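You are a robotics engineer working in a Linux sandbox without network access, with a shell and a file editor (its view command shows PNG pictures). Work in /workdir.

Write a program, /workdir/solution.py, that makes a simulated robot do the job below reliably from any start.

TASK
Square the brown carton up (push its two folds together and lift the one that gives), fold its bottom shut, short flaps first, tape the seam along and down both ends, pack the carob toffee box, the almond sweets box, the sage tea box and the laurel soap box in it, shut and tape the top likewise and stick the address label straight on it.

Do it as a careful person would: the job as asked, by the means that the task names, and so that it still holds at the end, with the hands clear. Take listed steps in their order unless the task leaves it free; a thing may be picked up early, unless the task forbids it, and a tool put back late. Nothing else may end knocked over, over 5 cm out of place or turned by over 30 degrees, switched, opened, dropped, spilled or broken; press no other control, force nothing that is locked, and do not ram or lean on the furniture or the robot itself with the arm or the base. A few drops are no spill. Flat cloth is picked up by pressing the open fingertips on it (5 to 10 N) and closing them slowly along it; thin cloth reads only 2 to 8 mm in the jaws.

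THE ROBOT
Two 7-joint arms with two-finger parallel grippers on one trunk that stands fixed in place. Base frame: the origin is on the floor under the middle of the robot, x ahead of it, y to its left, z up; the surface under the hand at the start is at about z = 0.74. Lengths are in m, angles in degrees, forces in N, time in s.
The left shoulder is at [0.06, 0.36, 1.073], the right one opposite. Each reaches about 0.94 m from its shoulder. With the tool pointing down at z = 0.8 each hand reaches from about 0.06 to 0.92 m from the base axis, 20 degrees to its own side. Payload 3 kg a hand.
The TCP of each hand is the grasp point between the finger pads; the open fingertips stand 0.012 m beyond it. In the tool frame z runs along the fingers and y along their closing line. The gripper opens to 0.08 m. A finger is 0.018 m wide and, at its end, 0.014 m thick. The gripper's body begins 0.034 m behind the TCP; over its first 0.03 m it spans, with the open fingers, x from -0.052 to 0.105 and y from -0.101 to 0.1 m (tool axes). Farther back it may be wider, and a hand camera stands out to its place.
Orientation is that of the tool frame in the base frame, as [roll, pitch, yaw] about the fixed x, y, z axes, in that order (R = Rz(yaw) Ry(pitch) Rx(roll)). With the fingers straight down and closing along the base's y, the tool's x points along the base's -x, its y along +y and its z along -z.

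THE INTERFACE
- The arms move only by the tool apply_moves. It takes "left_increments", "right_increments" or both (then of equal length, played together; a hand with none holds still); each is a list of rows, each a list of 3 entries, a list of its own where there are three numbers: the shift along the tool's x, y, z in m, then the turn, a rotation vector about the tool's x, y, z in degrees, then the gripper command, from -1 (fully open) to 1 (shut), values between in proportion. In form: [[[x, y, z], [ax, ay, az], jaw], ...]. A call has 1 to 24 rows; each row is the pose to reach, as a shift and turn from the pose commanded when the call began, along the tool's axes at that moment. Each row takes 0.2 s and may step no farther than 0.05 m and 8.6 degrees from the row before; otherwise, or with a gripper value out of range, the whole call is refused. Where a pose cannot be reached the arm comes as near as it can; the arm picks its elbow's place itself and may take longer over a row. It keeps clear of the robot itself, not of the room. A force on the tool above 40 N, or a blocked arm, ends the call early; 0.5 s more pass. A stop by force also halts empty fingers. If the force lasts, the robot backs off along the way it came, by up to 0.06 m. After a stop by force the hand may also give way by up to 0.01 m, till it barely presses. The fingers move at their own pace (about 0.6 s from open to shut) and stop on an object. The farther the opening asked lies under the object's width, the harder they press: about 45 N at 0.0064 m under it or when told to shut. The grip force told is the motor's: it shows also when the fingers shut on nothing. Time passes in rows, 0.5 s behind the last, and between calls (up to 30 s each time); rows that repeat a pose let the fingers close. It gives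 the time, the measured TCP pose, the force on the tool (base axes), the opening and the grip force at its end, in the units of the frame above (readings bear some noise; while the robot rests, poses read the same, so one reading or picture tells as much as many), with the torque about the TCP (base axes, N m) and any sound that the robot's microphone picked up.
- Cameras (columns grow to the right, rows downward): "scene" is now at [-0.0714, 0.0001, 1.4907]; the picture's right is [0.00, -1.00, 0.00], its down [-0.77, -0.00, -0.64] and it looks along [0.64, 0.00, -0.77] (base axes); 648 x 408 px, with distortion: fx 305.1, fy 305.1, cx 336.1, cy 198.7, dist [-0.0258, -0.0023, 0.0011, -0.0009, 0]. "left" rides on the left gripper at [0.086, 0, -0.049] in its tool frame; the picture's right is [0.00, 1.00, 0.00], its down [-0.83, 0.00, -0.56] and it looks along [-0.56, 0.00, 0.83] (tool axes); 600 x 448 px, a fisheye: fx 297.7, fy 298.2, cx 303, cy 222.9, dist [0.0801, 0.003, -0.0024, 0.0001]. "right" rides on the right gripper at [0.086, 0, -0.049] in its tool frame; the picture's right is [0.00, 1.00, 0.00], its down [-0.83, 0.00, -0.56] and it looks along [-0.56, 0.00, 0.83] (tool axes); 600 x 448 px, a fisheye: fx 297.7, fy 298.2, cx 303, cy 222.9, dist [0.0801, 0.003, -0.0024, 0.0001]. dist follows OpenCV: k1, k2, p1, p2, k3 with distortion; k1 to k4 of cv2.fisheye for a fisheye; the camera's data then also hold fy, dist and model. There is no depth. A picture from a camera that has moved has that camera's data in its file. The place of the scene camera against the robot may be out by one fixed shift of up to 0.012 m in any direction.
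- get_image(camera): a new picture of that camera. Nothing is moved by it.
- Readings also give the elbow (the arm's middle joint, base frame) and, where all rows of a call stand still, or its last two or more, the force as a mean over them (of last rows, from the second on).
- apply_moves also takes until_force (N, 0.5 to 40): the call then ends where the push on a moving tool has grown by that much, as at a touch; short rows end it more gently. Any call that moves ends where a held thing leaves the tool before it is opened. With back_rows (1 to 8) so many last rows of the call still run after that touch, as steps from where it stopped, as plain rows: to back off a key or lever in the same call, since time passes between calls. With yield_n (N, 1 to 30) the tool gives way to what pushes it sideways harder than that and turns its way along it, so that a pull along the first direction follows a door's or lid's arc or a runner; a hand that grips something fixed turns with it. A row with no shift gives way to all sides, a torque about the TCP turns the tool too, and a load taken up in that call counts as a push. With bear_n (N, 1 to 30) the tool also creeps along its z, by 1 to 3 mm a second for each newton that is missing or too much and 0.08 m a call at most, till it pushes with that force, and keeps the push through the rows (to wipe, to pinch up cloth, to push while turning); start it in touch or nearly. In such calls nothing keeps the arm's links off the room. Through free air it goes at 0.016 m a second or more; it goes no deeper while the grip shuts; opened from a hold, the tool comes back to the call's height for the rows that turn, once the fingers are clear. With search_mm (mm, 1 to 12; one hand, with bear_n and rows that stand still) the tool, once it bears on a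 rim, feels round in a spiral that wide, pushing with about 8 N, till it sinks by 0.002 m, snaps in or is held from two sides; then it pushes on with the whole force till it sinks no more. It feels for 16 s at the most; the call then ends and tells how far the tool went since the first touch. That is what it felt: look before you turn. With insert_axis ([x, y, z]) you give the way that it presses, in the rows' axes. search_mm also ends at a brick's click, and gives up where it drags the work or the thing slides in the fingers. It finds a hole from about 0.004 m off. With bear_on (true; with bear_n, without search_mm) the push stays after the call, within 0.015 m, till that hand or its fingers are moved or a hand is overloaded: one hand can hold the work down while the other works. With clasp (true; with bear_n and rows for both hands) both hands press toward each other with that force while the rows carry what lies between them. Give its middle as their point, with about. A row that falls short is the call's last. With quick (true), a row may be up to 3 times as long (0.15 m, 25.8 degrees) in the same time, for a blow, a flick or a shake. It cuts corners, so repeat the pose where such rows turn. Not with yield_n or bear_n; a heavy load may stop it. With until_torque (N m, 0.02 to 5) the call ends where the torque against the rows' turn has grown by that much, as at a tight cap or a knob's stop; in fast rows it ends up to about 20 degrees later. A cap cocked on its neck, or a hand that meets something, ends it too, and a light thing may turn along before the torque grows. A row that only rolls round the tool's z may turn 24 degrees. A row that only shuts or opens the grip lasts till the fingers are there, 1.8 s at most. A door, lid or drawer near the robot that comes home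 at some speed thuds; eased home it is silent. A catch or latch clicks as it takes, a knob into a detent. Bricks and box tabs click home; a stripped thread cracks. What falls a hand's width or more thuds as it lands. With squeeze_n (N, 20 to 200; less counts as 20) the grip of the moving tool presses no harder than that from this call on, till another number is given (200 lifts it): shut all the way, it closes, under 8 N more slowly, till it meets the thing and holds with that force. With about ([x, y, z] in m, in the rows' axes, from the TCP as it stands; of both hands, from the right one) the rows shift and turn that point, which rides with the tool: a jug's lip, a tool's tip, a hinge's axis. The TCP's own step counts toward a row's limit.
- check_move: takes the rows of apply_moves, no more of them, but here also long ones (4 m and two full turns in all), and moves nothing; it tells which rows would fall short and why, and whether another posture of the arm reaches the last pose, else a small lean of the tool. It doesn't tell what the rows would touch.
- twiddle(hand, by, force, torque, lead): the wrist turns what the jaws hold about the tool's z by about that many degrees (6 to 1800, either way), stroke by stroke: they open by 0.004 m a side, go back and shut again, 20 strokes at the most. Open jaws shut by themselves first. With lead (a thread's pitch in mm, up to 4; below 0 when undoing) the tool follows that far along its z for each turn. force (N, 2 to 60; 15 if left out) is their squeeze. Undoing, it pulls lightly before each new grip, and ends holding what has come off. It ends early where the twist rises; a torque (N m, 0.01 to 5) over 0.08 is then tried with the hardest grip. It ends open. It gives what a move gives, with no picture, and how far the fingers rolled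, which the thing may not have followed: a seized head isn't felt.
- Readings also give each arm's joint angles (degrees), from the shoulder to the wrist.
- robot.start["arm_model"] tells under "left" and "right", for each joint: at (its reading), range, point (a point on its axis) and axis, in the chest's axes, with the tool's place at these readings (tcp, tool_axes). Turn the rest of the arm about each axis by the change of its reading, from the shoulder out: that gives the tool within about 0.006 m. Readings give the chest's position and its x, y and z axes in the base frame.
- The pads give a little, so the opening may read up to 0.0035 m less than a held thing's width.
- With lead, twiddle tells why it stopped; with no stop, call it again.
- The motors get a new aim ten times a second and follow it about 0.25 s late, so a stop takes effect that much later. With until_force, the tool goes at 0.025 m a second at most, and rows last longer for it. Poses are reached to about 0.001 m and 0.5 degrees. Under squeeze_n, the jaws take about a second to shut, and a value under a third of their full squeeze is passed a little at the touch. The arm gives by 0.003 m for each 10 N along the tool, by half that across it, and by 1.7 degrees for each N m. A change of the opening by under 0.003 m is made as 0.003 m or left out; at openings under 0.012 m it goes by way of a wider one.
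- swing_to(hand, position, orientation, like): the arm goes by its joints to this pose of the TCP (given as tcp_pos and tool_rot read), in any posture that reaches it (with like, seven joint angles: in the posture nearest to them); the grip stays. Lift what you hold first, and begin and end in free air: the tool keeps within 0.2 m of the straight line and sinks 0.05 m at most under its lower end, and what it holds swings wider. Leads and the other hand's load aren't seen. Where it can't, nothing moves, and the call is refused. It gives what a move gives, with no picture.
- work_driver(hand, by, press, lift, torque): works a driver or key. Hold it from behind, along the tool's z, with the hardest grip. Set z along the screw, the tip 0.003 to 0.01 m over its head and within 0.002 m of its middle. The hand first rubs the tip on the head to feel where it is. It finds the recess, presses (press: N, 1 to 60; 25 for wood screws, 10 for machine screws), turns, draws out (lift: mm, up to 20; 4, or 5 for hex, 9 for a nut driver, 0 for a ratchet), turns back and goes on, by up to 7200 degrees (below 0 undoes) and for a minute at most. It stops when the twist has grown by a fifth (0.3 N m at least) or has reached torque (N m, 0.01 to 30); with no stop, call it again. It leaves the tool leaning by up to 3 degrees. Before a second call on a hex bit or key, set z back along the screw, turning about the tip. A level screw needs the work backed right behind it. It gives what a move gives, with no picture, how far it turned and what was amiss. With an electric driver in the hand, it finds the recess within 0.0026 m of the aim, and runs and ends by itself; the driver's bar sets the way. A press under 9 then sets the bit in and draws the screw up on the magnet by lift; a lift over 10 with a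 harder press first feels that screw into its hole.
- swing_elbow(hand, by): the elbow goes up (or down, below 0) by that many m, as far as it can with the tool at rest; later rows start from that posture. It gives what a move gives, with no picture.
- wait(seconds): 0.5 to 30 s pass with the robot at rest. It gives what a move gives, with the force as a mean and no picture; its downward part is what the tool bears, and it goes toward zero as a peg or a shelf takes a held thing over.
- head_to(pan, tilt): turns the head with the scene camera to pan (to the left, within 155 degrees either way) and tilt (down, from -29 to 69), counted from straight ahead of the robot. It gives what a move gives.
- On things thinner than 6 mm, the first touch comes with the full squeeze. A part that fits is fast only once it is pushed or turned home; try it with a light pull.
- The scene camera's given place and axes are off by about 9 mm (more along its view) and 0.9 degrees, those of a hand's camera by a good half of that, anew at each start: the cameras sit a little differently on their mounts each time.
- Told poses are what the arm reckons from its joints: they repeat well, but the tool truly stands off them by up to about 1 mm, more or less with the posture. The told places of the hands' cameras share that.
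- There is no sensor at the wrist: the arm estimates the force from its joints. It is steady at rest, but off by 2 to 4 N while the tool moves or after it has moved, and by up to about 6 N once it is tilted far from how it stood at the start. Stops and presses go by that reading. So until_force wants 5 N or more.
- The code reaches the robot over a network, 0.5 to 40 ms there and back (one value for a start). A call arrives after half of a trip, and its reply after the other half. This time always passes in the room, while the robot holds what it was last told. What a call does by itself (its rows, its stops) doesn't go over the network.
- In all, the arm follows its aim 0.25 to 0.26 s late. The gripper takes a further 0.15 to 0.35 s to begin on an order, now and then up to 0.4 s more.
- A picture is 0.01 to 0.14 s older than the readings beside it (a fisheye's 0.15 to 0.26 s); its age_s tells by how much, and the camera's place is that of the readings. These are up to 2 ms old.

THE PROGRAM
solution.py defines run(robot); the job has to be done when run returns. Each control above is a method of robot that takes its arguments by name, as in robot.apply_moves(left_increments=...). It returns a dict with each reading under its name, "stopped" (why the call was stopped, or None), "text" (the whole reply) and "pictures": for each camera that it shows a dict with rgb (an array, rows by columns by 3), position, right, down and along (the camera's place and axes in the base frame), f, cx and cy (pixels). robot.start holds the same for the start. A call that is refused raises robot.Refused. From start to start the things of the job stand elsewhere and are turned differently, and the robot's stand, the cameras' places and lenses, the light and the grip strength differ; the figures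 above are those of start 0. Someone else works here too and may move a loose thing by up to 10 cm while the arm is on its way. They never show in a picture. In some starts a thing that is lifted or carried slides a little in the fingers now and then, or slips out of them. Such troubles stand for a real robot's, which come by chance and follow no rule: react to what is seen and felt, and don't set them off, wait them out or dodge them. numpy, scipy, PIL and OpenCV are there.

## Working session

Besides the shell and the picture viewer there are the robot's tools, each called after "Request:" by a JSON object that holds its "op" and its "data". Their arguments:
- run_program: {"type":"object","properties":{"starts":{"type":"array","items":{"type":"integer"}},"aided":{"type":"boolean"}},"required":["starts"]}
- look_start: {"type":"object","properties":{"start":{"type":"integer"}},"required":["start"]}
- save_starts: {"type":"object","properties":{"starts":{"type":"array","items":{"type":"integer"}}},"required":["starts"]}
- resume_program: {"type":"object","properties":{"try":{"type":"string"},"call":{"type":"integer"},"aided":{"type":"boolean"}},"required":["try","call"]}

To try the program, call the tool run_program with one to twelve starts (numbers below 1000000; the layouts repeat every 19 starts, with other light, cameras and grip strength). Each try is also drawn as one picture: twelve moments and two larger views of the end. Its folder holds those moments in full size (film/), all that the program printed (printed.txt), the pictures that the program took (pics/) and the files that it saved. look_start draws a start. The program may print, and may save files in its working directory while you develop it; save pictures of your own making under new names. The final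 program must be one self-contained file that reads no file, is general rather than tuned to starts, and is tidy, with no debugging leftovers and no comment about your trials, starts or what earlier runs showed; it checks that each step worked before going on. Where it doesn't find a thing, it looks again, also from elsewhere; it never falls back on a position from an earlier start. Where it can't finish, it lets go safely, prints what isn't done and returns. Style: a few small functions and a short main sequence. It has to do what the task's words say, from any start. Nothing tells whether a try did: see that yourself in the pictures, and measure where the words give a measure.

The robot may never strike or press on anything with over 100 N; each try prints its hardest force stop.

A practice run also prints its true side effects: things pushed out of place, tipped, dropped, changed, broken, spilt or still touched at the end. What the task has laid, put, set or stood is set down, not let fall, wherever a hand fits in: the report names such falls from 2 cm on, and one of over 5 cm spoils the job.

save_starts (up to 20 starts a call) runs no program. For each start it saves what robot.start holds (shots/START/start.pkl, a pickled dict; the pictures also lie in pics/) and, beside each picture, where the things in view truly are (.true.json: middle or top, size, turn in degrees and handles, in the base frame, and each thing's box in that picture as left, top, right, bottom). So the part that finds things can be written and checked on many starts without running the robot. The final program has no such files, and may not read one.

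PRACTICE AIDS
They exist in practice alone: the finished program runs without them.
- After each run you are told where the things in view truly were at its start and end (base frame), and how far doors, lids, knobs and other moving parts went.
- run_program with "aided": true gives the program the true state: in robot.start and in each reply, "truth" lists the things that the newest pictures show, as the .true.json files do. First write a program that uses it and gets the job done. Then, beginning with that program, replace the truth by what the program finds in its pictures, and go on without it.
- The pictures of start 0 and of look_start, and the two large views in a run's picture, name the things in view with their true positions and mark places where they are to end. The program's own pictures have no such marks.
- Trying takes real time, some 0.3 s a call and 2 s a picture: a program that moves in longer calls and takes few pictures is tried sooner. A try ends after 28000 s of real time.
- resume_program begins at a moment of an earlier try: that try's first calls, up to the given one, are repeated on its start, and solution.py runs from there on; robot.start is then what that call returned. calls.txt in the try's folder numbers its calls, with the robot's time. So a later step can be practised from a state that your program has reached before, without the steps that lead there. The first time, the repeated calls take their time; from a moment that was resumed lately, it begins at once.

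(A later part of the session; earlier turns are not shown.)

```bash
cd /workdir && wc -l src/* && cat mk.sh && cat tmp/ed.py
```

```text
  170 src/arms.py
  146 src/camera.py
   57 src/dev.py
   68 src/devrun.py
  362 src/job.py
  233 src/layout.py
  105 src/motion.py
  137 src/reach.py
  151 src/scene.py
  164 src/sight.py
  269 src/strokes.py
 1862 total
#!/bin/bash
# mk.sh [stop step] [state.pkl] -> dev solution.py
cd /workdir; cat src/{motion,reach,arms,strokes,camera,sight,layout,scene,job,dev,devrun}.py > solution.py
python3 - "$@" >> solution.py <<'PY'
import sys,base64,pickle
a=sys.argv[1:]; print('STOP =',(int(a[0]) or None) if a else None)
R=[]
for f in a[1:]:
    st=pickle.load(open(f,'rb')); log=pickle.load(open(f.rsplit('/',1)[0]+'/log.pkl','rb')); t=[l[2]['t'] for l in log if l[0]<=st['call'] and 't' in l[2]][-1]
    R.append((t,base64.b64encode(open(f,'rb').read()).decode())); print(f,'call',st['call'],'t',t,file=sys.stderr)
print('RESUME =',repr(R))
PY
[ -n "$EXTRA" ] && cat $EXTRA >> solution.py
python3 -m py_compile solution.py && python3 -m pyflakes solution.py 2>/dev/null | head
def sub(f,a,b):
    f='/workdir/src/'+f+'.py'; s=open(f).read(); assert a in s,(f,a); open(f,'w').write(s.replace(a,b))
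def between(f,a,b,new):
    f='/workdir/src/'+f+'.py'; s=open(f).read(); i=s.index(a); j=s.index(b,i) if b else len(s); open(f,'w').write(s[:i]+new+s[j:])
```

```bash
cd /workdir && cat src/job.py
```

```text
CARRY = 0.97
BOTTOM_UP, TOP_UP = partial(standing, ON_FLAPS, 0), partial(standing, ON_BOTTOM, 90)
UPRIGHT, SPLAYED, CREASED = (90, 0, 0, 0, 0), (90, -48, 0, -48, 0), (90, -46, 30, -46, 30)
HALF_SHUT, FOLDED, SHUT = (90, -46, 55, -46, 55), (90, 44, 86, 44, 86), (90, 90, 90, 90, 90)


def set_down(scene, steps, jaw, height, force):
    """Lowers what a hand holds till it stands, and lets go of it."""
    arms, hand = scene.arms, scene.holder
    arms.play(steps[:-1])
    arms.glide(hand, CREEP, steps[-1][hand], until_force=force)
    scene.hold()
    arms.play(releasing(hand, arms.aimed[hand], jaw, height))
    arms.settle()


def put_on_table(scene):
    """Puts the held box or tape gun at its place."""
    name, hand = scene.held, scene.holder
    scene.places[name] = scene.homes[name]
    grips = box_grips(scene.places[name]) if name in BOXES else [scene.places[name] @ GRIP]
    courses = [lowering(hand, hovering(grip, -0.001), CARRY) for grip in grips]
    set_down(scene, courses[scene.arms.ready(*courses)], 0.078 if name in BOXES else 0.05, 0.9, 10)
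    scene.find(name, scene.view(hand))


def let_go(scene):
    """After a mishap the hands back off and put down what they still hold."""
    if scene.held in scene.homes and scene.arms.width(scene.holder) < 0.012:
        scene.hold()
    scene.arms.back_off(scene.holder)
    if scene.held in scene.homes:
        put_on_table(scene)
    scene.arms.withdraw()


def insist(step, scene, *given):
    """Makes a step, and makes it again after a mishap."""
    for tries in range(4):
        try:
            if tries:
                let_go(scene)
            return step(scene, *given)
        except Failed as trouble:
            print(trouble)
    raise GivenUp


def free_box(scene, name):
    """Slides a box away from whatever leaves the hand no room to take it."""
    arms = scene.arms
    for _ in range(3):
        if grip_room(blocks_without(arms, name), scene.places[name]) > 0.008:
            return
        shift, yaws = choose_nudge(arms, scene.table, name, scene.places[name])
        ways = [(hand, yaw) for hand in HANDS for yaw in yaws]
        hand, yaw = ways[scene.at_thing(name, lambda: [nudging(hand, scene.places[name], shift, yaw) for hand, yaw in ways])]
        arms.play(nudging(hand, scene.places[name], shift, yaw))
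        arms.settle()
        scene.find(name, scene.view(hand))


def take_box(scene, name, goal):
    """Picks a box up, if possible so that the hand can go straight on to a goal."""
    def picking(hand, k):
        grip = box_grips(scene.places[name])[k]
        return grasping(hand, grip, 0.078) + lifting(hand, grip, CARRY)

    arms = scene.arms
    if name not in arms.blocks:
        scene.find(name)
    free_box(scene, name)
    ways = [(hand, k, lowering(hand, goal, CARRY)) for hand in handy(arms, scene.places[name]) or HANDS for k in (0, 1)]
    direct = [(hand, k, rest) for hand, k, rest in ways if arms.plan(picking(hand, k) + rest, [name, "carton"])[0] > 0]
    if not direct:
        arms.withdraw()
    ways = direct or [(hand, k, []) for hand, k, rest in ways if arms.plan(rest, [name, "carton"])[0] > 0]
    check(ways, f"no hand can bring the {name} to its place")
    hand, k, _ = ways[scene.at_thing(name, lambda: [picking(hand, k) + rest for hand, k, rest in ways])]
    arms.play(picking(hand, k)[:-2], squeeze_n=20)
    check(abs(arms.width(hand) - BOXES[name][1]) < 0.006, f"the {name} is not in the hand")
    scene.hold(name, hand)
    scene.homes[name] = scene.places[name]
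    arms.play(picking(hand, k)[-2:])


def park_box(scene, name):
    arms = scene.arms
    spots = parking_spots(arms, scene.table, name, scene.needed, scene.bench)
    options = [(hand, B) for hand in handy(arms, scene.places[name]) or HANDS for B in [B for B in spots if hand in handy(arms, B)][:20]]
    spot = next((B for hand, B in options if arms.plan(lowering(hand, box_grips(B)[1], CARRY), [name])[0] > 0), None)
    check(spot is not None, f"there is no room for the {name}")
    take_box(scene, name, box_grips(spot)[1])
    scene.homes[name] = spot
    put_on_table(scene)


def clear_boxes(scene):
    """Parks the boxes that stand where the carton or the hands are to go."""
    blocks = scene.arms.blocks
    for name in sorted(set(BOXES) & set(blocks), key=lambda name: -grip_room(blocks_without(scene.arms, name), scene.places[name])):
        if clearance(scene.needed, blocks[name]) < 0.012:
            insist(park_box, scene, name)


def work(scene, courses, *states, goal=None, play=Arms.play):
    """Goes through one of some courses on the carton, then looks whether it is in one of the states that this leads to or as it was."""
    clear_boxes(scene)
    steps = scene.at_carton(courses)
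    before = scene.shape, scene.angles
    scene.expect(scene.carton, before, *states)
    play(scene.arms, steps)
    scene.arms.settle()
    scene.expect(scene.carton if goal is None else goal, *states, before)
    scene.look()


def look_around(scene):
    scene.survey()
    scene.calibrate()
    scene.survey()


def choose_places(scene):
    """The weaker the jaws, the farther the tape gun has to lean over to press on the last wall without prying them open."""
    arms = scene.arms
    arms.play(way("right", EASY, arms.aimed["right"], jaw=0), squeeze_n=200)
    arms.settle()
    lean = np.interp(arms.reading["right_gripper_force"], [16, 22], [78, 56])
    scene.bench, scene.lean = choose_bench(arms, scene.table, scene.places, lean)


def lay_out(scene):
    """Makes room, and drags the flat carton to where both hands can work on it."""
    arms = scene.arms
    goal, route = choose_opening(arms, scene.table, scene.carton, scene.bench), []
    for _ in range(7):
        if len(route) < 2 or not close(scene.carton, route[0], 0.03, 10):
            route = [scene.carton] if close(scene.carton, goal, 0.012, 4) else choose_route(arms, scene.table, scene.carton, goal)
            scene.needed = needed_room(route, scene.bench)
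        if len(route) == 1:
            return
        route = route[1:]
        work(scene, lambda: drags(scene.carton, route[0]), (lying, [2]), goal=route[0])
    raise Failed("the carton does not follow the hands")


def roll(arms, steps):
    """Rolls the carton over, with the hands as much closer together as it takes to feel a firm hold."""
    def squeeze():
        return (arms.force("right") - arms.force("left")) @ line / 2

    line = unit(steps[3]["right"][:3, 3] - steps[3]["left"][:3, 3])
    arms.play(steps[:3])
    rest = squeeze()
    arms.play(steps[3:4])
    closer = np.clip((13 + rest - squeeze()) / 4000, 0, 0.004) * line
    arms.play([{**step, "left": shifted(step["left"], closer), "right": shifted(step["right"], -closer)} for step in steps[3:]])


def rim(scene):
    return at_level(scene.carton, BOTTOM_RIM if scene.shape is BOTTOM_UP else TOP_RIM)


def bring_to_bench(scene):
    for _ in range(4):
        if close(scene.carton, scene.bench, 0.012, 4) and abs(scene.angles[0] - 90) < 5:
            return
        work(scene, lambda: [both(carrying, rim(scene), at_level(scene.bench, rim(scene)[2, 3]), scene.angles[0])],
             (scene.shape, UPRIGHT), goal=scene.bench, play=partial(Arms.play, squeeze_n=20))
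    raise Failed("the carton does not follow the hands")


def square_up(scene):
    """Opens the flat carton into a tube and stands that bottom up."""
    def stroke():
        angle = scene.angles[0]
        if angle < 15:
            return lambda: [opening(scene.carton)], [(lying, [24]), (lying, [50])], Arms.play
        if angle < 63:
            return lambda: [overbending(scene.carton, scene.angles[0])], [(lying, [76]), (lying, [50])], Arms.play
        return lambda: standing_up(scene.carton, scene.angles[0]), [(BOTTOM_UP, UPRIGHT)], roll

    for _ in range(7):
        if scene.shape is BOTTOM_UP:
            return bring_to_bench(scene)
        courses, states, play = stroke()
        if any(scene.arms.plan(steps, ("carton", *BOXES), -0.1)[0] > 0 for steps in courses()):
            work(scene, courses, *states, play=play)
        else:
            scene.arms.withdraw()
            lay_out(scene)
    raise Failed("the carton does not stay square")


def turn_over(scene):
    for _ in range(5):
        if scene.shape is TOP_UP:
            return bring_to_bench(scene)
        quarter = int(scene.shape is on_end)
        state, goal = [((on_end, ()), scene.bench @ pose(-0.035 * X)), ((TOP_UP, UPRIGHT), scene.bench)][quarter]
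        work(scene, lambda: turning_over(scene.carton, scene.bench, quarter), state, goal=goal, play=roll)
    raise Failed("the carton does not turn over")


def splay(scene):
    work(scene, lambda: [both(splaying, rim(scene))], (scene.shape, SPLAYED))
    check(max(scene.angles[1::2]) < -30, "the long flaps do not stay out of the way")


def fold_short_flaps(scene):
    if scene.shape is BOTTOM_UP:
        work(scene, lambda: [both(creasing, rim(scene))], (scene.shape, CREASED))
    work(scene, lambda: [both(short_folding, rim(scene), 0.014 if scene.shape is BOTTOM_UP else 0.005)], (scene.shape, HALF_SHUT))
    check(min(scene.angles[2::2]) > 35 and abs(scene.angles[0] - 90) < 8, "the short flaps do not stay folded")


def fold_long_flaps(scene):
    work(scene, lambda: [long_folding(rim(scene), 96 if scene.shape is BOTTOM_UP else 91)], (scene.shape, FOLDED))
    check(min(scene.angles[1::2]) > 25, "the long flaps do not stay folded")


class Strip:
    """Leads the tape gun over the carton and feels with its roller where the walls and the top really are."""

    def __init__(self, arms, C, lean, grip):
        self.arms, self.C, self.lean, self.grip, self.rest = arms, C, lean, grip, None

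    def play(self, *stages):
        for stage in stages:
            self.arms.play(taping(self.C, self.lean, self.grip)[stage])

    def roller(self):
        return placed(self.arms.aimed["right"] @ np.linalg.inv(self.grip), ROLLER)

    def senses(self):
        return np.r_[self.arms.force("right") / 1.5, np.array(self.arms.reading["right_torque"]) / 0.12, self.arms.width("right")]

    def push(self, normal):
        """The push on the roller, from force and torque; weak jaws that give way to it count as more of it."""
        normal, change = self.C[:3, :3] @ normal, self.senses() - self.rest
        each = np.r_[normal / 1.5, np.cross(self.roller() - self.arms.aimed["right"][:3, 3], normal) / 0.12]
        return change[:6] @ each / (each @ each) + 4000 * change[6]

    def feel(self, step, done, place):
        """Steps on till something is felt, and takes the roller to be at a place along that way then."""
        for _ in range(20):
            if done():
                axis = np.abs(unit(step))
                self.C = self.C @ pose(axis * (placed(np.linalg.inv(self.C), self.roller()) - place))
                return
            self.arms.play(way("right", CREEP, shifted(self.arms.aimed["right"], self.C[:3, :3] @ step)))
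        raise Failed("the tape gun does not meet the carton")

    def press(self, normal, stage):
        """Presses the roller on an end and rolls along that, then presses harder till tape is heard to come off the roll."""
        self.rest = self.senses()
        self.feel(-0.002 * normal, lambda: self.push(normal) > 6.5, 0.11 * normal)
        self.arms.heard = ""
        self.play(stage)
        if "rip" not in self.arms.heard:
            self.feel(-0.002 * normal, lambda: "rip" in self.arms.heard or self.push(normal) > 12, 0.11 * normal)
        return "rip" in self.arms.heard

    def lay(self):
        height = self.C[2, 3]
        self.play("near", "before")
        check(self.press(-X, "up"), "the tape does not stick")
        self.play("rim")
        self.feel(0.004 * Z, lambda: self.push(-X) < 3.5, 0.008)
        self.play("onto")
        self.feel(0.003 * Z, lambda: self.push(-X) < 4.5, 0.021)
        self.rest = self.senses()
        self.feel(-0.0015 * Z, lambda: self.push(Z) > 6, 0.0115)
        longer = self.C[2, 3] - height
        self.C, self.grip = hovering(self.C, -longer), pose(-longer * X) @ self.grip
        self.play("start", "along", "over")
        down = self.press(X, "down")
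        self.play("cut", "away")
        check(down, "the tape does not go down the end")


def take_gun(scene):
    arms = scene.arms
    if "tape gun" not in arms.blocks:
        scene.find("tape gun")
    scene.at_thing("tape gun", lambda: [taking_gun(scene.places["tape gun"])])
    steps = taking_gun(scene.places["tape gun"])
    arms.play(steps[:-2], squeeze_n=200)
    check(0.018 < arms.width("right") < 0.026, "the tape gun is not in the hand")
    scene.hold("tape gun", "right", GRIP)
    scene.homes.setdefault("tape gun", scene.places["tape gun"])
    arms.play(steps[-2:])
    scene.look_at_grip()


def tape(scene):
    take_gun(scene)
    scene.at_carton(lambda: [sum(taping(rim(scene), scene.lean, scene.grip).values(), [])])
    Strip(scene.arms, rim(scene), scene.lean, scene.grip).lay()
    scene.expect(scene.carton, (scene.shape, SHUT), (scene.shape, FOLDED))
    scene.arms.settle()
    scene.look()
    check(min(scene.angles[1::2]) > 66, "the tape does not hold the flaps down")


def return_gun(scene):
    if not scene.held:
        scene.find("tape gun")
        if close(scene.places["tape gun"], scene.homes["tape gun"], 0.045, 25):
            return
        take_gun(scene)
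    put_on_table(scene)


def pack_box(scene, name, end, under):
    def course():
        goal = at_level(scene.carton, max(0.8, TABLE + 0.01 + under + BOXES[name][2])) @ pose([end * 0.042, 0, 0], aim(-Z, -end * X))
        return lowering(scene.holder or "left", goal, CARRY)

    if name not in scene.arms.blocks:
        scene.find(name)
    if (np.abs(placed(np.linalg.inv(scene.carton), scene.places[name][:3, 3])[:2]) < [LONG, WIDE]).all():
        return scene.arms.blocks.pop(name)
    take_box(scene, name, course()[-1]["left"])
    set_down(scene, scene.at_carton(lambda: [course()]), 0.062, CARRY, 25)


def pack(scene):
    scene.arms.withdraw()
    stacks = {1: 0, -1: 0}
    for name, end in zip(BOXES, (1, -1, 1, -1)):
        insist(pack_box, scene, name, end, stacks[end])
        stacks[end] += BOXES[name][2]


def take_label(scene):
    arms = scene.arms
    grips = [grip for grip in LABEL_GRIPS if any(arms.plan(sticking(F, grip), ["carton"])[0] > 0 for F in label_spots(scene.carton))]
    check(grips, "the hands cannot bring the label to the carton")
    grip = grips[scene.at_thing("label", lambda: [peeling(scene.places["label"], grip) for grip in grips])]
    arms.play(peeling(scene.places["label"], grip), squeeze_n=20)
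    scene.hold("address label", "left", grip)


def stick_label(scene):
    if not scene.held:
        take_label(scene)
    steps = scene.at_carton(lambda: [sticking(F, scene.grip) for F in label_spots(scene.carton)])
    scene.arms.play(steps)
    scene.hold()
    scene.arms.settle()
    scene.look()
    view = scene.view("right")
    found = [(F, match_label(view, F)) for F in label_spots(scene.carton)]
    check(any(L is not None and close(L, F, 0.025, 6) for F, L in found), "the label does not sit straight on the carton")


STEPS = [look_around, choose_places, lay_out, square_up, splay, fold_short_flaps, fold_long_flaps, tape, return_gun, turn_over,
         splay, pack, fold_short_flaps, fold_long_flaps, tape, return_gun, stick_label]
```

```bash
cd /workdir && cat src/strokes.py src/motion.py
```

```text
FAST, BRISK, EASY, SLOW, CREEP = 0.04, 0.025, 0.015, 0.008, 0.004


def way(hand, pace, *poses, jaw=None):
    """Steps of one hand; the pace is in m a row."""
    return [{hand: T, "pace": pace, "jaws": {} if jaw is None else {hand: jaw}} for T in poses]


def both(stroke, *given):
    """Steps of a stroke that the two hands make together."""
    return joined(*(stroke(hand, *given) for hand in HANDS))


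def joined(one, other):
    return [{**a, **b, "jaws": {**a["jaws"], **b["jaws"]}} for a, b in zip(one, other)]


def leaning(C, point, out, tilt, edge=0):
    """Fingertips at a point of a frame, the wrist leaning toward the camera's side."""
    R = aim(-Z * np.cos(np.radians(tilt)) - out * np.sin(np.radians(tilt)), out)
    return C @ tool_at(point, R, (edge, 0, TIP))


def hovering(T, high):
    return shifted(T, high * Z)


def grasping(hand, T, jaw):
    return way(hand, FAST, hovering(T, 0.09), jaw=jaw) + way(hand, EASY, hovering(T, 0.05)) + way(hand, 0.007, T) + way(hand, 0.007, T, jaw=0)


def box_grips(B):
    return [B @ pose(0.001 * Z, aim(-Z, sign * X)) for sign in (1, -1)]


def nudging(hand, B, shift, yaw):
    """Fingertips press on a box and slide it."""
    held = tool_at(B[:3, 3] - 0.002 * Z, aim(-Z, turn(Z, yaw)[:, 0]))
    return (way(hand, FAST, hovering(held, 0.09), jaw=0.012) + way(hand, SLOW, hovering(held, 0.007)) + way(hand, 0.0007, held)
            + way(hand, SLOW, shifted(held, shift)) + way(hand, EASY, shifted(held, shift + 0.09 * Z)))


def lifting(hand, T, height):
    return way(hand, 0.01, hovering(T, 0.04)) + way(hand, BRISK, hovering(T, height - T[2, 3]))


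def lowering(hand, T, height):
    return way(hand, BRISK, hovering(T, height - T[2, 3]), hovering(T, 0.04)) + way(hand, CREEP, T)


def releasing(hand, T, jaw, height):
    return way(hand, EASY, T, jaw=jaw) + way(hand, 0.012, hovering(T, 0.05)) + way(hand, BRISK, hovering(T, height - T[2, 3]))


def dragging(hand, F, G, askew=0):
    """Fingertips press on the flat carton and take it from one pose to another."""
    middle = placed(F, 0.075 * X)
    across = level(*middle, askew - 90 - bearing((np.linalg.inv(F) @ G)[:, 0]) / 2)
    held = leaning(across, [SIDE[hand] * 0.08, 0, 0.007], SIDE[hand] * X, 5)
    track = [T @ np.linalg.inv(F) @ held for T in leg(F, G, 4)]
    return (way(hand, FAST, hovering(held, 0.16), jaw=0.03) + way(hand, EASY, hovering(held, 0.03)) + way(hand, CREEP, held)
            + way(hand, 0.012, *track) + way(hand, EASY, hovering(track[-1], 0.03)) + way(hand, FAST, hovering(track[-1], 0.16)))


def backing(F, tilt, back=0.0, height=0.0):
    """The left fingers stand behind the fold that stays on the table."""
    return leaning(F, [-0.102 - back, 0, height + 0.0023 + 0.018 * np.sin(np.radians(tilt))], -X, tilt, -FINGER)


def free_fold(angle, push, height):
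    return np.array([0.102 + 0.15 * np.cos(np.radians(angle)) - push, 0, height + 0.15 * np.sin(np.radians(angle))])


def opening(F):
    """The hands push the two folds together, and the right one takes its fold up."""
    def step(pace, angle, push, tilt, back=0.0, height=0.0):
        right = leaning(F, free_fold(angle, push, height - 0.003), -X, np.interp(angle, [10, 40], [7, 0]), FINGER)
        return joined(way("left", pace, backing(F, tilt, back, height), jaw=0.04), way("right", pace, right, jaw=0.04))
    rise = [(2, 0, 5), (2, 0.016, 5), (5, 0.021, 5), (8, 0.021, 5), (12, 0.018, 5), (17, 0.013, 5), (25, 0.009, 5), (35, 0.006, 8),
            (50, 0.004, 20), (65, 0.002, 23), (78, 0.002, 23), (60, -0.008, 23), (45, -0.02, 23)]
    return (step(FAST, 2, -0.015, 5, 0.015, 0.12) + step(BRISK, 2, -0.015, 5, 0.015, 0.04) + step(SLOW, 2, -0.015, 5, 0.015)
            + sum((step(0.006, *given) for given in rise), []) + way("right", BRISK, leaning(F, free_fold(45, -0.04, 0.1), -X, 0)))


def straddling(F, angle, push, press, tilt=15, width=0.04):
    """The right fingers astride the free fold: the outer one pushes it, the inner one holds it down."""
    t, k = np.radians([angle, tilt])
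    edge = 0.002 * np.sin(t) if angle < 90 else 0.004 / np.tan(t / 2) - 0.002
    across = width / np.cos(k) if angle < 90 - tilt else width * np.sin(t + k) / np.sin(t)
    R = aim([-np.sin(k), 0, -np.cos(k)], -Y)
    return F @ tool_at(free_fold(angle, push + across - edge, 0.008 - press), R, (0, width / 2, TIP))


def overbending(F, angle):
    """Bends the carton's creases well past square, so that it rests about square."""
    first = straddling(F, angle, -0.015, -0.002)
    arc = [(angle, 0.002, 0, 0), (65, 0.004, 0, 0), (78, 0.003, 0.001, 0), (85, 0.003, 0.003, 0.004), (92, 0.003, 0.004, 0.016), (98, 0.002, 0.0055, 0.04)]
    arc = arc[:1] + [given for given in arc[1:] if given[0] > angle]
    last = straddling(F, 79, 0, 0.001)
    return (joined(way("left", FAST, backing(F, 23, 0.01, 0.1), jaw=0.04), way("right", FAST, hovering(first, 0.08), jaw=0.04))
            + joined(way("left", SLOW, backing(F, 23, 0.01), *(backing(F, 23, given[3]) for given in arc)),
                     way("right", SLOW, first, *(straddling(F, *given[:3]) for given in arc)))
            + way("left", FAST, backing(F, 0, 0.11, 0.2)) + way("right", SLOW, *(straddling(F, a, 0, 0.004) for a in (110, 122, 132)))
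            + way("right", 0.007, *(straddling(F, a, 0, 0.003) for a in (120, 105, 90)), last, last @ pose(-0.02 * Z)) + way("right", FAST, last @ pose(-0.12 * Z)))


def rolling_over(hand, A, B, half, lean, tilt=35):
    """The hands clasp two walls and roll the carton a quarter turn about the line between them, which goes from one pose to another."""
    def clasp(F, lean, spare, lift):
        T = leaning(np.eye(4), [SIDE[hand] * (half + spare), 0, 0], SIDE[hand] * X, tilt, -FINGER)
        return shifted(F, lift * Z) @ turned(T, np.zeros(3), X, lean)
    top = max(A[2, 3], B[2, 3]) + 0.045
    arc = [clasp(F, lean - 15 * k, -0.003, top - F[2, 3]) for k, F in enumerate([A] + leg(A, B, 6))]
    end = lean - 90
    return (way(hand, FAST, clasp(A, 0.7 * lean, 0.055, 0.17), clasp(A, lean, 0.045, 0.03), jaw=0.042) + way(hand, 0.01, clasp(A, lean, 0.025, 0))
            + way(hand, CREEP, clasp(A, lean, -0.003, 0)) + way(hand, EASY, *arc, clasp(B, end, -0.003, 0.015))
            + way(hand, CREEP, clasp(B, end, -0.003, 0)) + way(hand, 0.006, clasp(B, end, 0.02, 0.003)) + way(hand, FAST, clasp(B, 0.7 * end, 0.055, 0.17)))


def tipping(hand, A, edge, lever, lean):
    """The knobs on the backs of the hands clasp the long walls at a pose, turn the carton in the air and roll it down over its lowest edge."""
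    def clasp(F, lean, spare=-0.002, lift=0):
        R = turn(Y, lean) @ turn(X, -15 * g) @ aim(-Z, g * Y)
        return hovering(F, lift) @ tool_at([0, g * (0.079 + spare), 0], R, (-0.052, 0, -0.045))

    g, top = SIDE[hand], TABLE + np.linalg.norm(lever) + 0.012
    arc = [edge @ pose(turn(Y, -a) @ lever) for a in (70, 80, 90)]
    flight = [at_level(F, top) for F in [A] + leg(A, arc[0], 5)]
    poses = [clasp(F, lean - a) for F, a in zip(flight + arc, (0, 14, 28, 42, 56, 70, 70, 60, 48))]
    return (way(hand, FAST, clasp(at_level(A, 1.05), lean / 2, 0.04), clasp(A, lean, 0.03, 0.03), jaw=0.012) + way(hand, 0.01, clasp(A, lean, 0.02))
            + way(hand, CREEP, clasp(A, lean)) + way(hand, 0.012, *poses[:6]) + way(hand, 0.006, *poses[6:], clasp(arc[2], lean - 48, 0.02, 0.005))
            + way(hand, FAST, clasp(at_level(arc[2], 1.05), lean - 48, 0.04)))


def on_long_flap(hand, C, angle, inside, radius=0.056):
    """Fingertips on the inner or outer face of the hand's long flap, which stands at an angle from upright."""
    g, a, face = SIDE[hand], np.radians(angle), -0.002 if inside else 0.002
    point = [0, g * (WIDE - radius * np.sin(a) + face * np.cos(a)), radius * np.cos(a) + face * np.sin(a)]
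    tilt = np.interp(angle, [-40, 40, 70], [10, 25, 40]) if hand == "right" else 10
    return leaning(C, point, g * Y, tilt, FINGER if inside or angle > 90 - tilt else -FINGER)


def splaying(hand, C):
    """Bends the long flaps outward, out of the way."""
    arc = [on_long_flap(hand, C, a, True) for a in (18, 0, -25, -50, -75, -100)]
    return way(hand, FAST, hovering(arc[0], 0.07), jaw=0.012) + way(hand, EASY, *arc, hovering(arc[-1], 0.13))


def creasing(hand, C, jaw=0.07):
    """One finger starts a short flap off; the other stands against the flap's side edge, so that the tube cannot fold up."""
    g = SIDE[hand]
    R = turn(Z, 13) @ aim(-Z, g * X)
    tips = [(-0.02, 0.01, 0.12), (-0.02, 0.01, 0.051), (-0.004, 0.01, 0.051), (0, 0, 0.051), (0.01, 0, 0.051), (0.03, 0, 0.044), (0.045, 0, 0.026),
            (0.05, 0, 0.016), (0.04, 0.004, 0.05), (0.02, 0.006, 0.12)]
    poses = [C @ tool_at([g * (LONG - u), g * (0.004 + spare), h], R, (-FINGER, jaw / 2, TIP)) for u, spare, h in tips]
    return way(hand, FAST, poses[0], jaw=jaw) + way(hand, 0.012, *poses[1:])


def short_folding(hand, C, dip):
    g = SIDE[hand]
    tips = [(-0.02, 0.12, -8), (-0.02, 0.051, -8), (0.01, 0.051, 0), (0.03, 0.044, 2), (0.044, 0.026, 4), (0.052, 0.002, 5),
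            (0.052, -dip, 5), (0.048, 0.1, 3)]
    poses = [leaning(C, [g * (LONG - u), 0, h], g * X, tilt, -FINGER) for u, h, tilt in tips]
    return way(hand, FAST, poses[0], jaw=0.03) + way(hand, EASY, *poses[1:6]) + way(hand, 0.005, poses[6]) + way(hand, EASY, poses[7])


def long_folding(C, last=96):
    """The right hand brings its long flap over the short ones that the left holds down; then the left folds its own."""
    def sweep(hand):
        edge = [(WIDE + FLAP * np.sin(a), FLAP * np.cos(a) - 0.019) for a in np.radians([75, 60, 45, 30, 15])]
        rise = [leaning(C, [0, SIDE[hand] * n, h], SIDE[hand] * Y, 10, -FINGER) for n, h in edge]
        fold = [on_long_flap(hand, C, a, False, r) for a, r in ((10, 0.056), (40, 0.055), (70, 0.048), (last, 0.042))]
        return [hovering(rise[0], 0.11)] + rise + fold + [shifted(fold[-1], 0.11 * Z + 0.05 * SIDE[hand] * C[:3, 1])]
    right, left = sweep("right"), sweep("left")
    hold = [leaning(C, [0, n, h], -Y, 0) for n, h in ((-0.045, 0.12), (-0.045, 0.05), (-0.045, -0.004), (-0.057, 0.05))]
    return (way("right", FAST, right[0], jaw=0.012) + way("left", FAST, hold[0], jaw=0.08) + way("left", EASY, *hold[1:3]) + way("right", EASY, *right[1:9])
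            + way("left", EASY, hold[3], left[0]) + way("right", EASY, right[9]) + way("left", EASY, *left[1:10], jaw=0.012)
            + joined(way("left", EASY, left[10]), way("right", EASY, right[10])))


ROLLER = np.array([0.142, -0.049, 0])
GRIP = pose([-0.024, -0.017, 0.004], aim(turn(Y, -6) @ -Z, -X))


def taking_gun(G):
    """The right hand looks at the tape gun from above, then takes its handle with a fingertip up against the roll, which braces the grip."""
    above, behind, braced = (G @ pose(shift) @ GRIP for shift in ([0.06, 0, 0.17], -0.011 * X, 0.004 * X))
    return (way("right", FAST, above, jaw=0.06) + grasping("right", behind, 0.06)[:3] + way("right", 0.002, braced, jaw=0.03)
            + way("right", CREEP, braced, jaw=0) + lifting("right", braced, 0.97))


def gunning(C, grip, pace, *places):
    """Steps with the gun's roller at places (along the seam, above it, forward lean of the handle)."""
    spins = [turn(Y, lean) @ np.column_stack([-Z, -X, Y]) for _, _, lean in places]
    return way("right", pace, *(C @ pose([s, 0, h] - R @ ROLLER, R) @ grip for (s, h, _), R in zip(places, spins)))


def taping(C, lean, grip=GRIP):
    """The stages of laying a strip up one end, along the seam and down the other end, while the left hand holds the carton."""
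    def left(pace, s, *places):
        return way("left", pace, *(leaning(C, [s, n, h], turn(Z, 30) @ -X, 18, FINGER) for n, h in places), jaw=0.07)

    roll = partial(gunning, C, grip)
    return dict(
        near=left(EASY, 0.065, (0, 0.12), (0, 0.02)) + left(0.005, 0.065, (0, -0.006)) + roll(EASY, (-0.145, 0.1, 0), (-0.145, -0.01, 0), (-0.14, -0.044, 0)),
        before=roll(CREEP, (-0.13, -0.044, 0)),
        up=roll(0.003, (-0.11, -0.024, 0)),
        rim=roll(0.006, (-0.11, -0.008, 0)),
        onto=roll(0.006, (-0.11, 0.019, 0), (-0.103, 0.022, 0), (-0.092, 0.021, 0)),
        start=roll(0.006, (-0.07, 0.0105, 0)),
        along=left(BRISK, 0.065, (0, 0.02), (-0.2, 0.05)) + roll(0.01, (0.085, 0.0105, 10)),
        over=left(FAST, -0.065, (-0.2, 0.06), (-0.05, 0.05)) + left(EASY, -0.065, (0, 0.03), (0, 0.01)) + left(CREEP, -0.065, (0, -0.005))
        + roll(0.006, (0.1, 0.01, 30), (0.112, 0.015, 48), (0.122, 0.003, lean), (0.123, -0.012, lean)) + roll(CREEP, (0.121, -0.012, lean)),
        down=roll(0.003, (0.108, -0.037, lean)),
        cut=roll(CREEP, (0.11, -0.047, 56), (0.111, -0.047, 47), (0.113, -0.047, 40)),
        away=roll(EASY, (0.14, -0.045, 38), (0.15, 0.1, 20)) + left(EASY, -0.065, (0, 0.12)))


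def gun_balls(grip=GRIP):
    middles = [(-0.135, -0.017), (-0.09, -0.017), (0.01, 0.009), (0.064, 0.009), (0.037, 0.036), (0.037, -0.018), (0.095, -0.02), (0.128, -0.036)]
    balls = np.array([[x, y, 0, 0.031 if x > 0 else 0.022] for x, y in middles])
    balls[:, :3] = placed(np.linalg.inv(grip), balls[:, :3])
    return np.vstack([HAND_BALLS, balls])


def carrying(hand, C, goal, square=90):
    """The hands pinch the short flaps, pull the tube square and slide it to a goal."""
    def pinch(share, height=0.053):
        along = SIDE[hand] * turn(Z, square + share * (91 - square)) @ X
        return leaning(blend(C, goal, share), SIDE[hand] * LONG * X + 0.05 * along + height * Z, along, 10)

    track = [pinch(share) for share in np.linspace(0, 1, 2 + int(gap(C, goal)[1] / 6))]
    return (way(hand, FAST, pinch(0, 0.13), jaw=0.04) + way(hand, EASY, track[0]) + way(hand, EASY, track[0], jaw=0)
            + way(hand, 0.011, *track[1:]) + way(hand, EASY, track[-1], jaw=0.03) + way(hand, FAST, pinch(1, 0.13)))


LABEL_GRIPS = [level(0, 0, 0, roll) for roll in (0, 180)]


def slanted(F, grip, *places):
    """Poses of a hand that points down at half a right angle along a frame's x, its jaws one above the other."""
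    return [F @ pose([s, 0, h], aim(X - Z, Y)) @ grip for s, h in places]


def peeling(L, grip):
    """The left hand takes the label by the end that juts out from the feeder and draws it off."""
    poses = slanted(L, grip, (-0.11, 0.1), (-0.08, 0.03), (-0.049, 0.0145), (-0.085, 0.06), (-0.105, 0.15))
    return (way("left", FAST, poses[0], jaw=0.05) + way("left", EASY, poses[1]) + way("left", 0.006, poses[2])
            + way("left", CREEP, *poses[2:4], jaw=0) + way("left", SLOW, poses[4]))


def sticking(F, grip):
    """The left hand trails the label onto a frame; the right presses its far end down, then the rest of it."""
    def tips(s, h):
        return leaning(F, [s, 0, h], turn(Z, 35) @ X, 15, FINGER)

    def dab(s):
        return way("right", EASY, tips(s, 0.02), jaw=0.03) + way("right", CREEP, tips(s, -0.0025)) + way("right", EASY, tips(s, 0.02))

    poses = slanted(F, grip, (-0.016, 0.125), (-0.016, 0.098), (-0.034, 0.069), (-0.046, 0.045), (-0.049, 0.03), (-0.078, 0.027), (-0.088, 0.06))
    return (way("left", EASY, poses[0]) + way("right", FAST, tips(0.1, 0.13), jaw=0.08) + way("left", SLOW, *poses[1:5]) + dab(0.04)[:2]
            + way("left", CREEP, *poses[4:6], jaw=0.014) + way("left", BRISK, poses[6], shifted(poses[6], 0.17 * Y + 0.12 * Z))
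            + dab(0.04)[2:] + dab(0) + dab(-0.04) + way("right", BRISK, tips(0.04, 0.13), jaw=0.08))


def label_spots(C):
    return [at_level(C, TOP_RIM) @ pose([0, n, 0.002]) for n in (0.036, -0.036)]
import time
from functools import partial, reduce
from itertools import chain, groupby

import cv2
import numpy as np
from scipy.spatial.transform import Rotation

HANDS = ("left", "right")
SIDE = {"left": -1, "right": 1}
X, Y, Z = np.eye(3)
TABLE = 0.74
TIP, FINGER = 0.012, 0.009
LONG, WIDE, HIGH, FLAP, CARD = 0.102, 0.077, 0.091, 0.075, 0.004


class Failed(Exception):
    """A step of the job did not work."""


class GivenUp(Exception):
    """A step of the job did not work however often it was tried."""


def check(worked, trouble):
    if not worked:
        raise Failed(trouble)


def other_hand(hand):
    return HANDS[hand == "left"]


def unit(v):
    v = np.asarray(v, float)
    return v / np.linalg.norm(v)


def turn(axis, degrees):
    return Rotation.from_rotvec(unit(axis) * np.radians(degrees)).as_matrix()


def pose(position, rotation=None):
    T = np.eye(4)
    T[:3, 3] = position
    if rotation is not None:
        T[:3, :3] = rotation
    return T


def level(x, y, z, yaw):
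    return pose([x, y, z], turn(Z, yaw))


def bearing(v):
    return np.degrees(np.arctan2(v[1], v[0]))


def aim(fingers, camera):
    """Tool rotation with the fingers along one direction and the camera toward another."""
    z = unit(fingers)
    x = unit(np.asarray(camera, float) - z * np.dot(camera, z))
    return np.column_stack([x, np.cross(z, x), z])


def shifted(T, shift):
    return pose(T[:3, 3] + shift, T[:3, :3])


def at_level(T, z):
    return shifted(T, (z - T[2, 3]) * Z)


def turned(T, point, axis, degrees):
    R = turn(axis, degrees)
    return pose(point + R @ (T[:3, 3] - point), R @ T[:3, :3])


def tool_at(point, R, offset=(0, 0, TIP)):
    """Pose that brings a point of the tool (the fingertips, if not given) to a place."""
    return pose(np.asarray(point, float) - R @ np.asarray(offset, float), R)


def gap(A, B):
    """Distance in m and angle in degrees between two poses."""
    angle = Rotation.from_matrix(A[:3, :3].T @ B[:3, :3]).magnitude()
    return np.linalg.norm(A[:3, 3] - B[:3, 3]), np.degrees(angle)


def close(A, B, distance, angle):
    return all(np.less(gap(A, B), (distance, angle)))


def blend(A, B, share):
    spin = Rotation.from_matrix(A[:3, :3].T @ B[:3, :3]).as_rotvec()
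    return pose(A[:3, 3] + share * (B[:3, 3] - A[:3, 3]),
                A[:3, :3] @ Rotation.from_rotvec(spin * share).as_matrix())


def leg(A, B, count):
    return [blend(A, B, (k + 1) / count) for k in range(count)]


def placed(T, points):
    return np.asarray(points, float) @ T[:3, :3].T + T[:3, 3]
```

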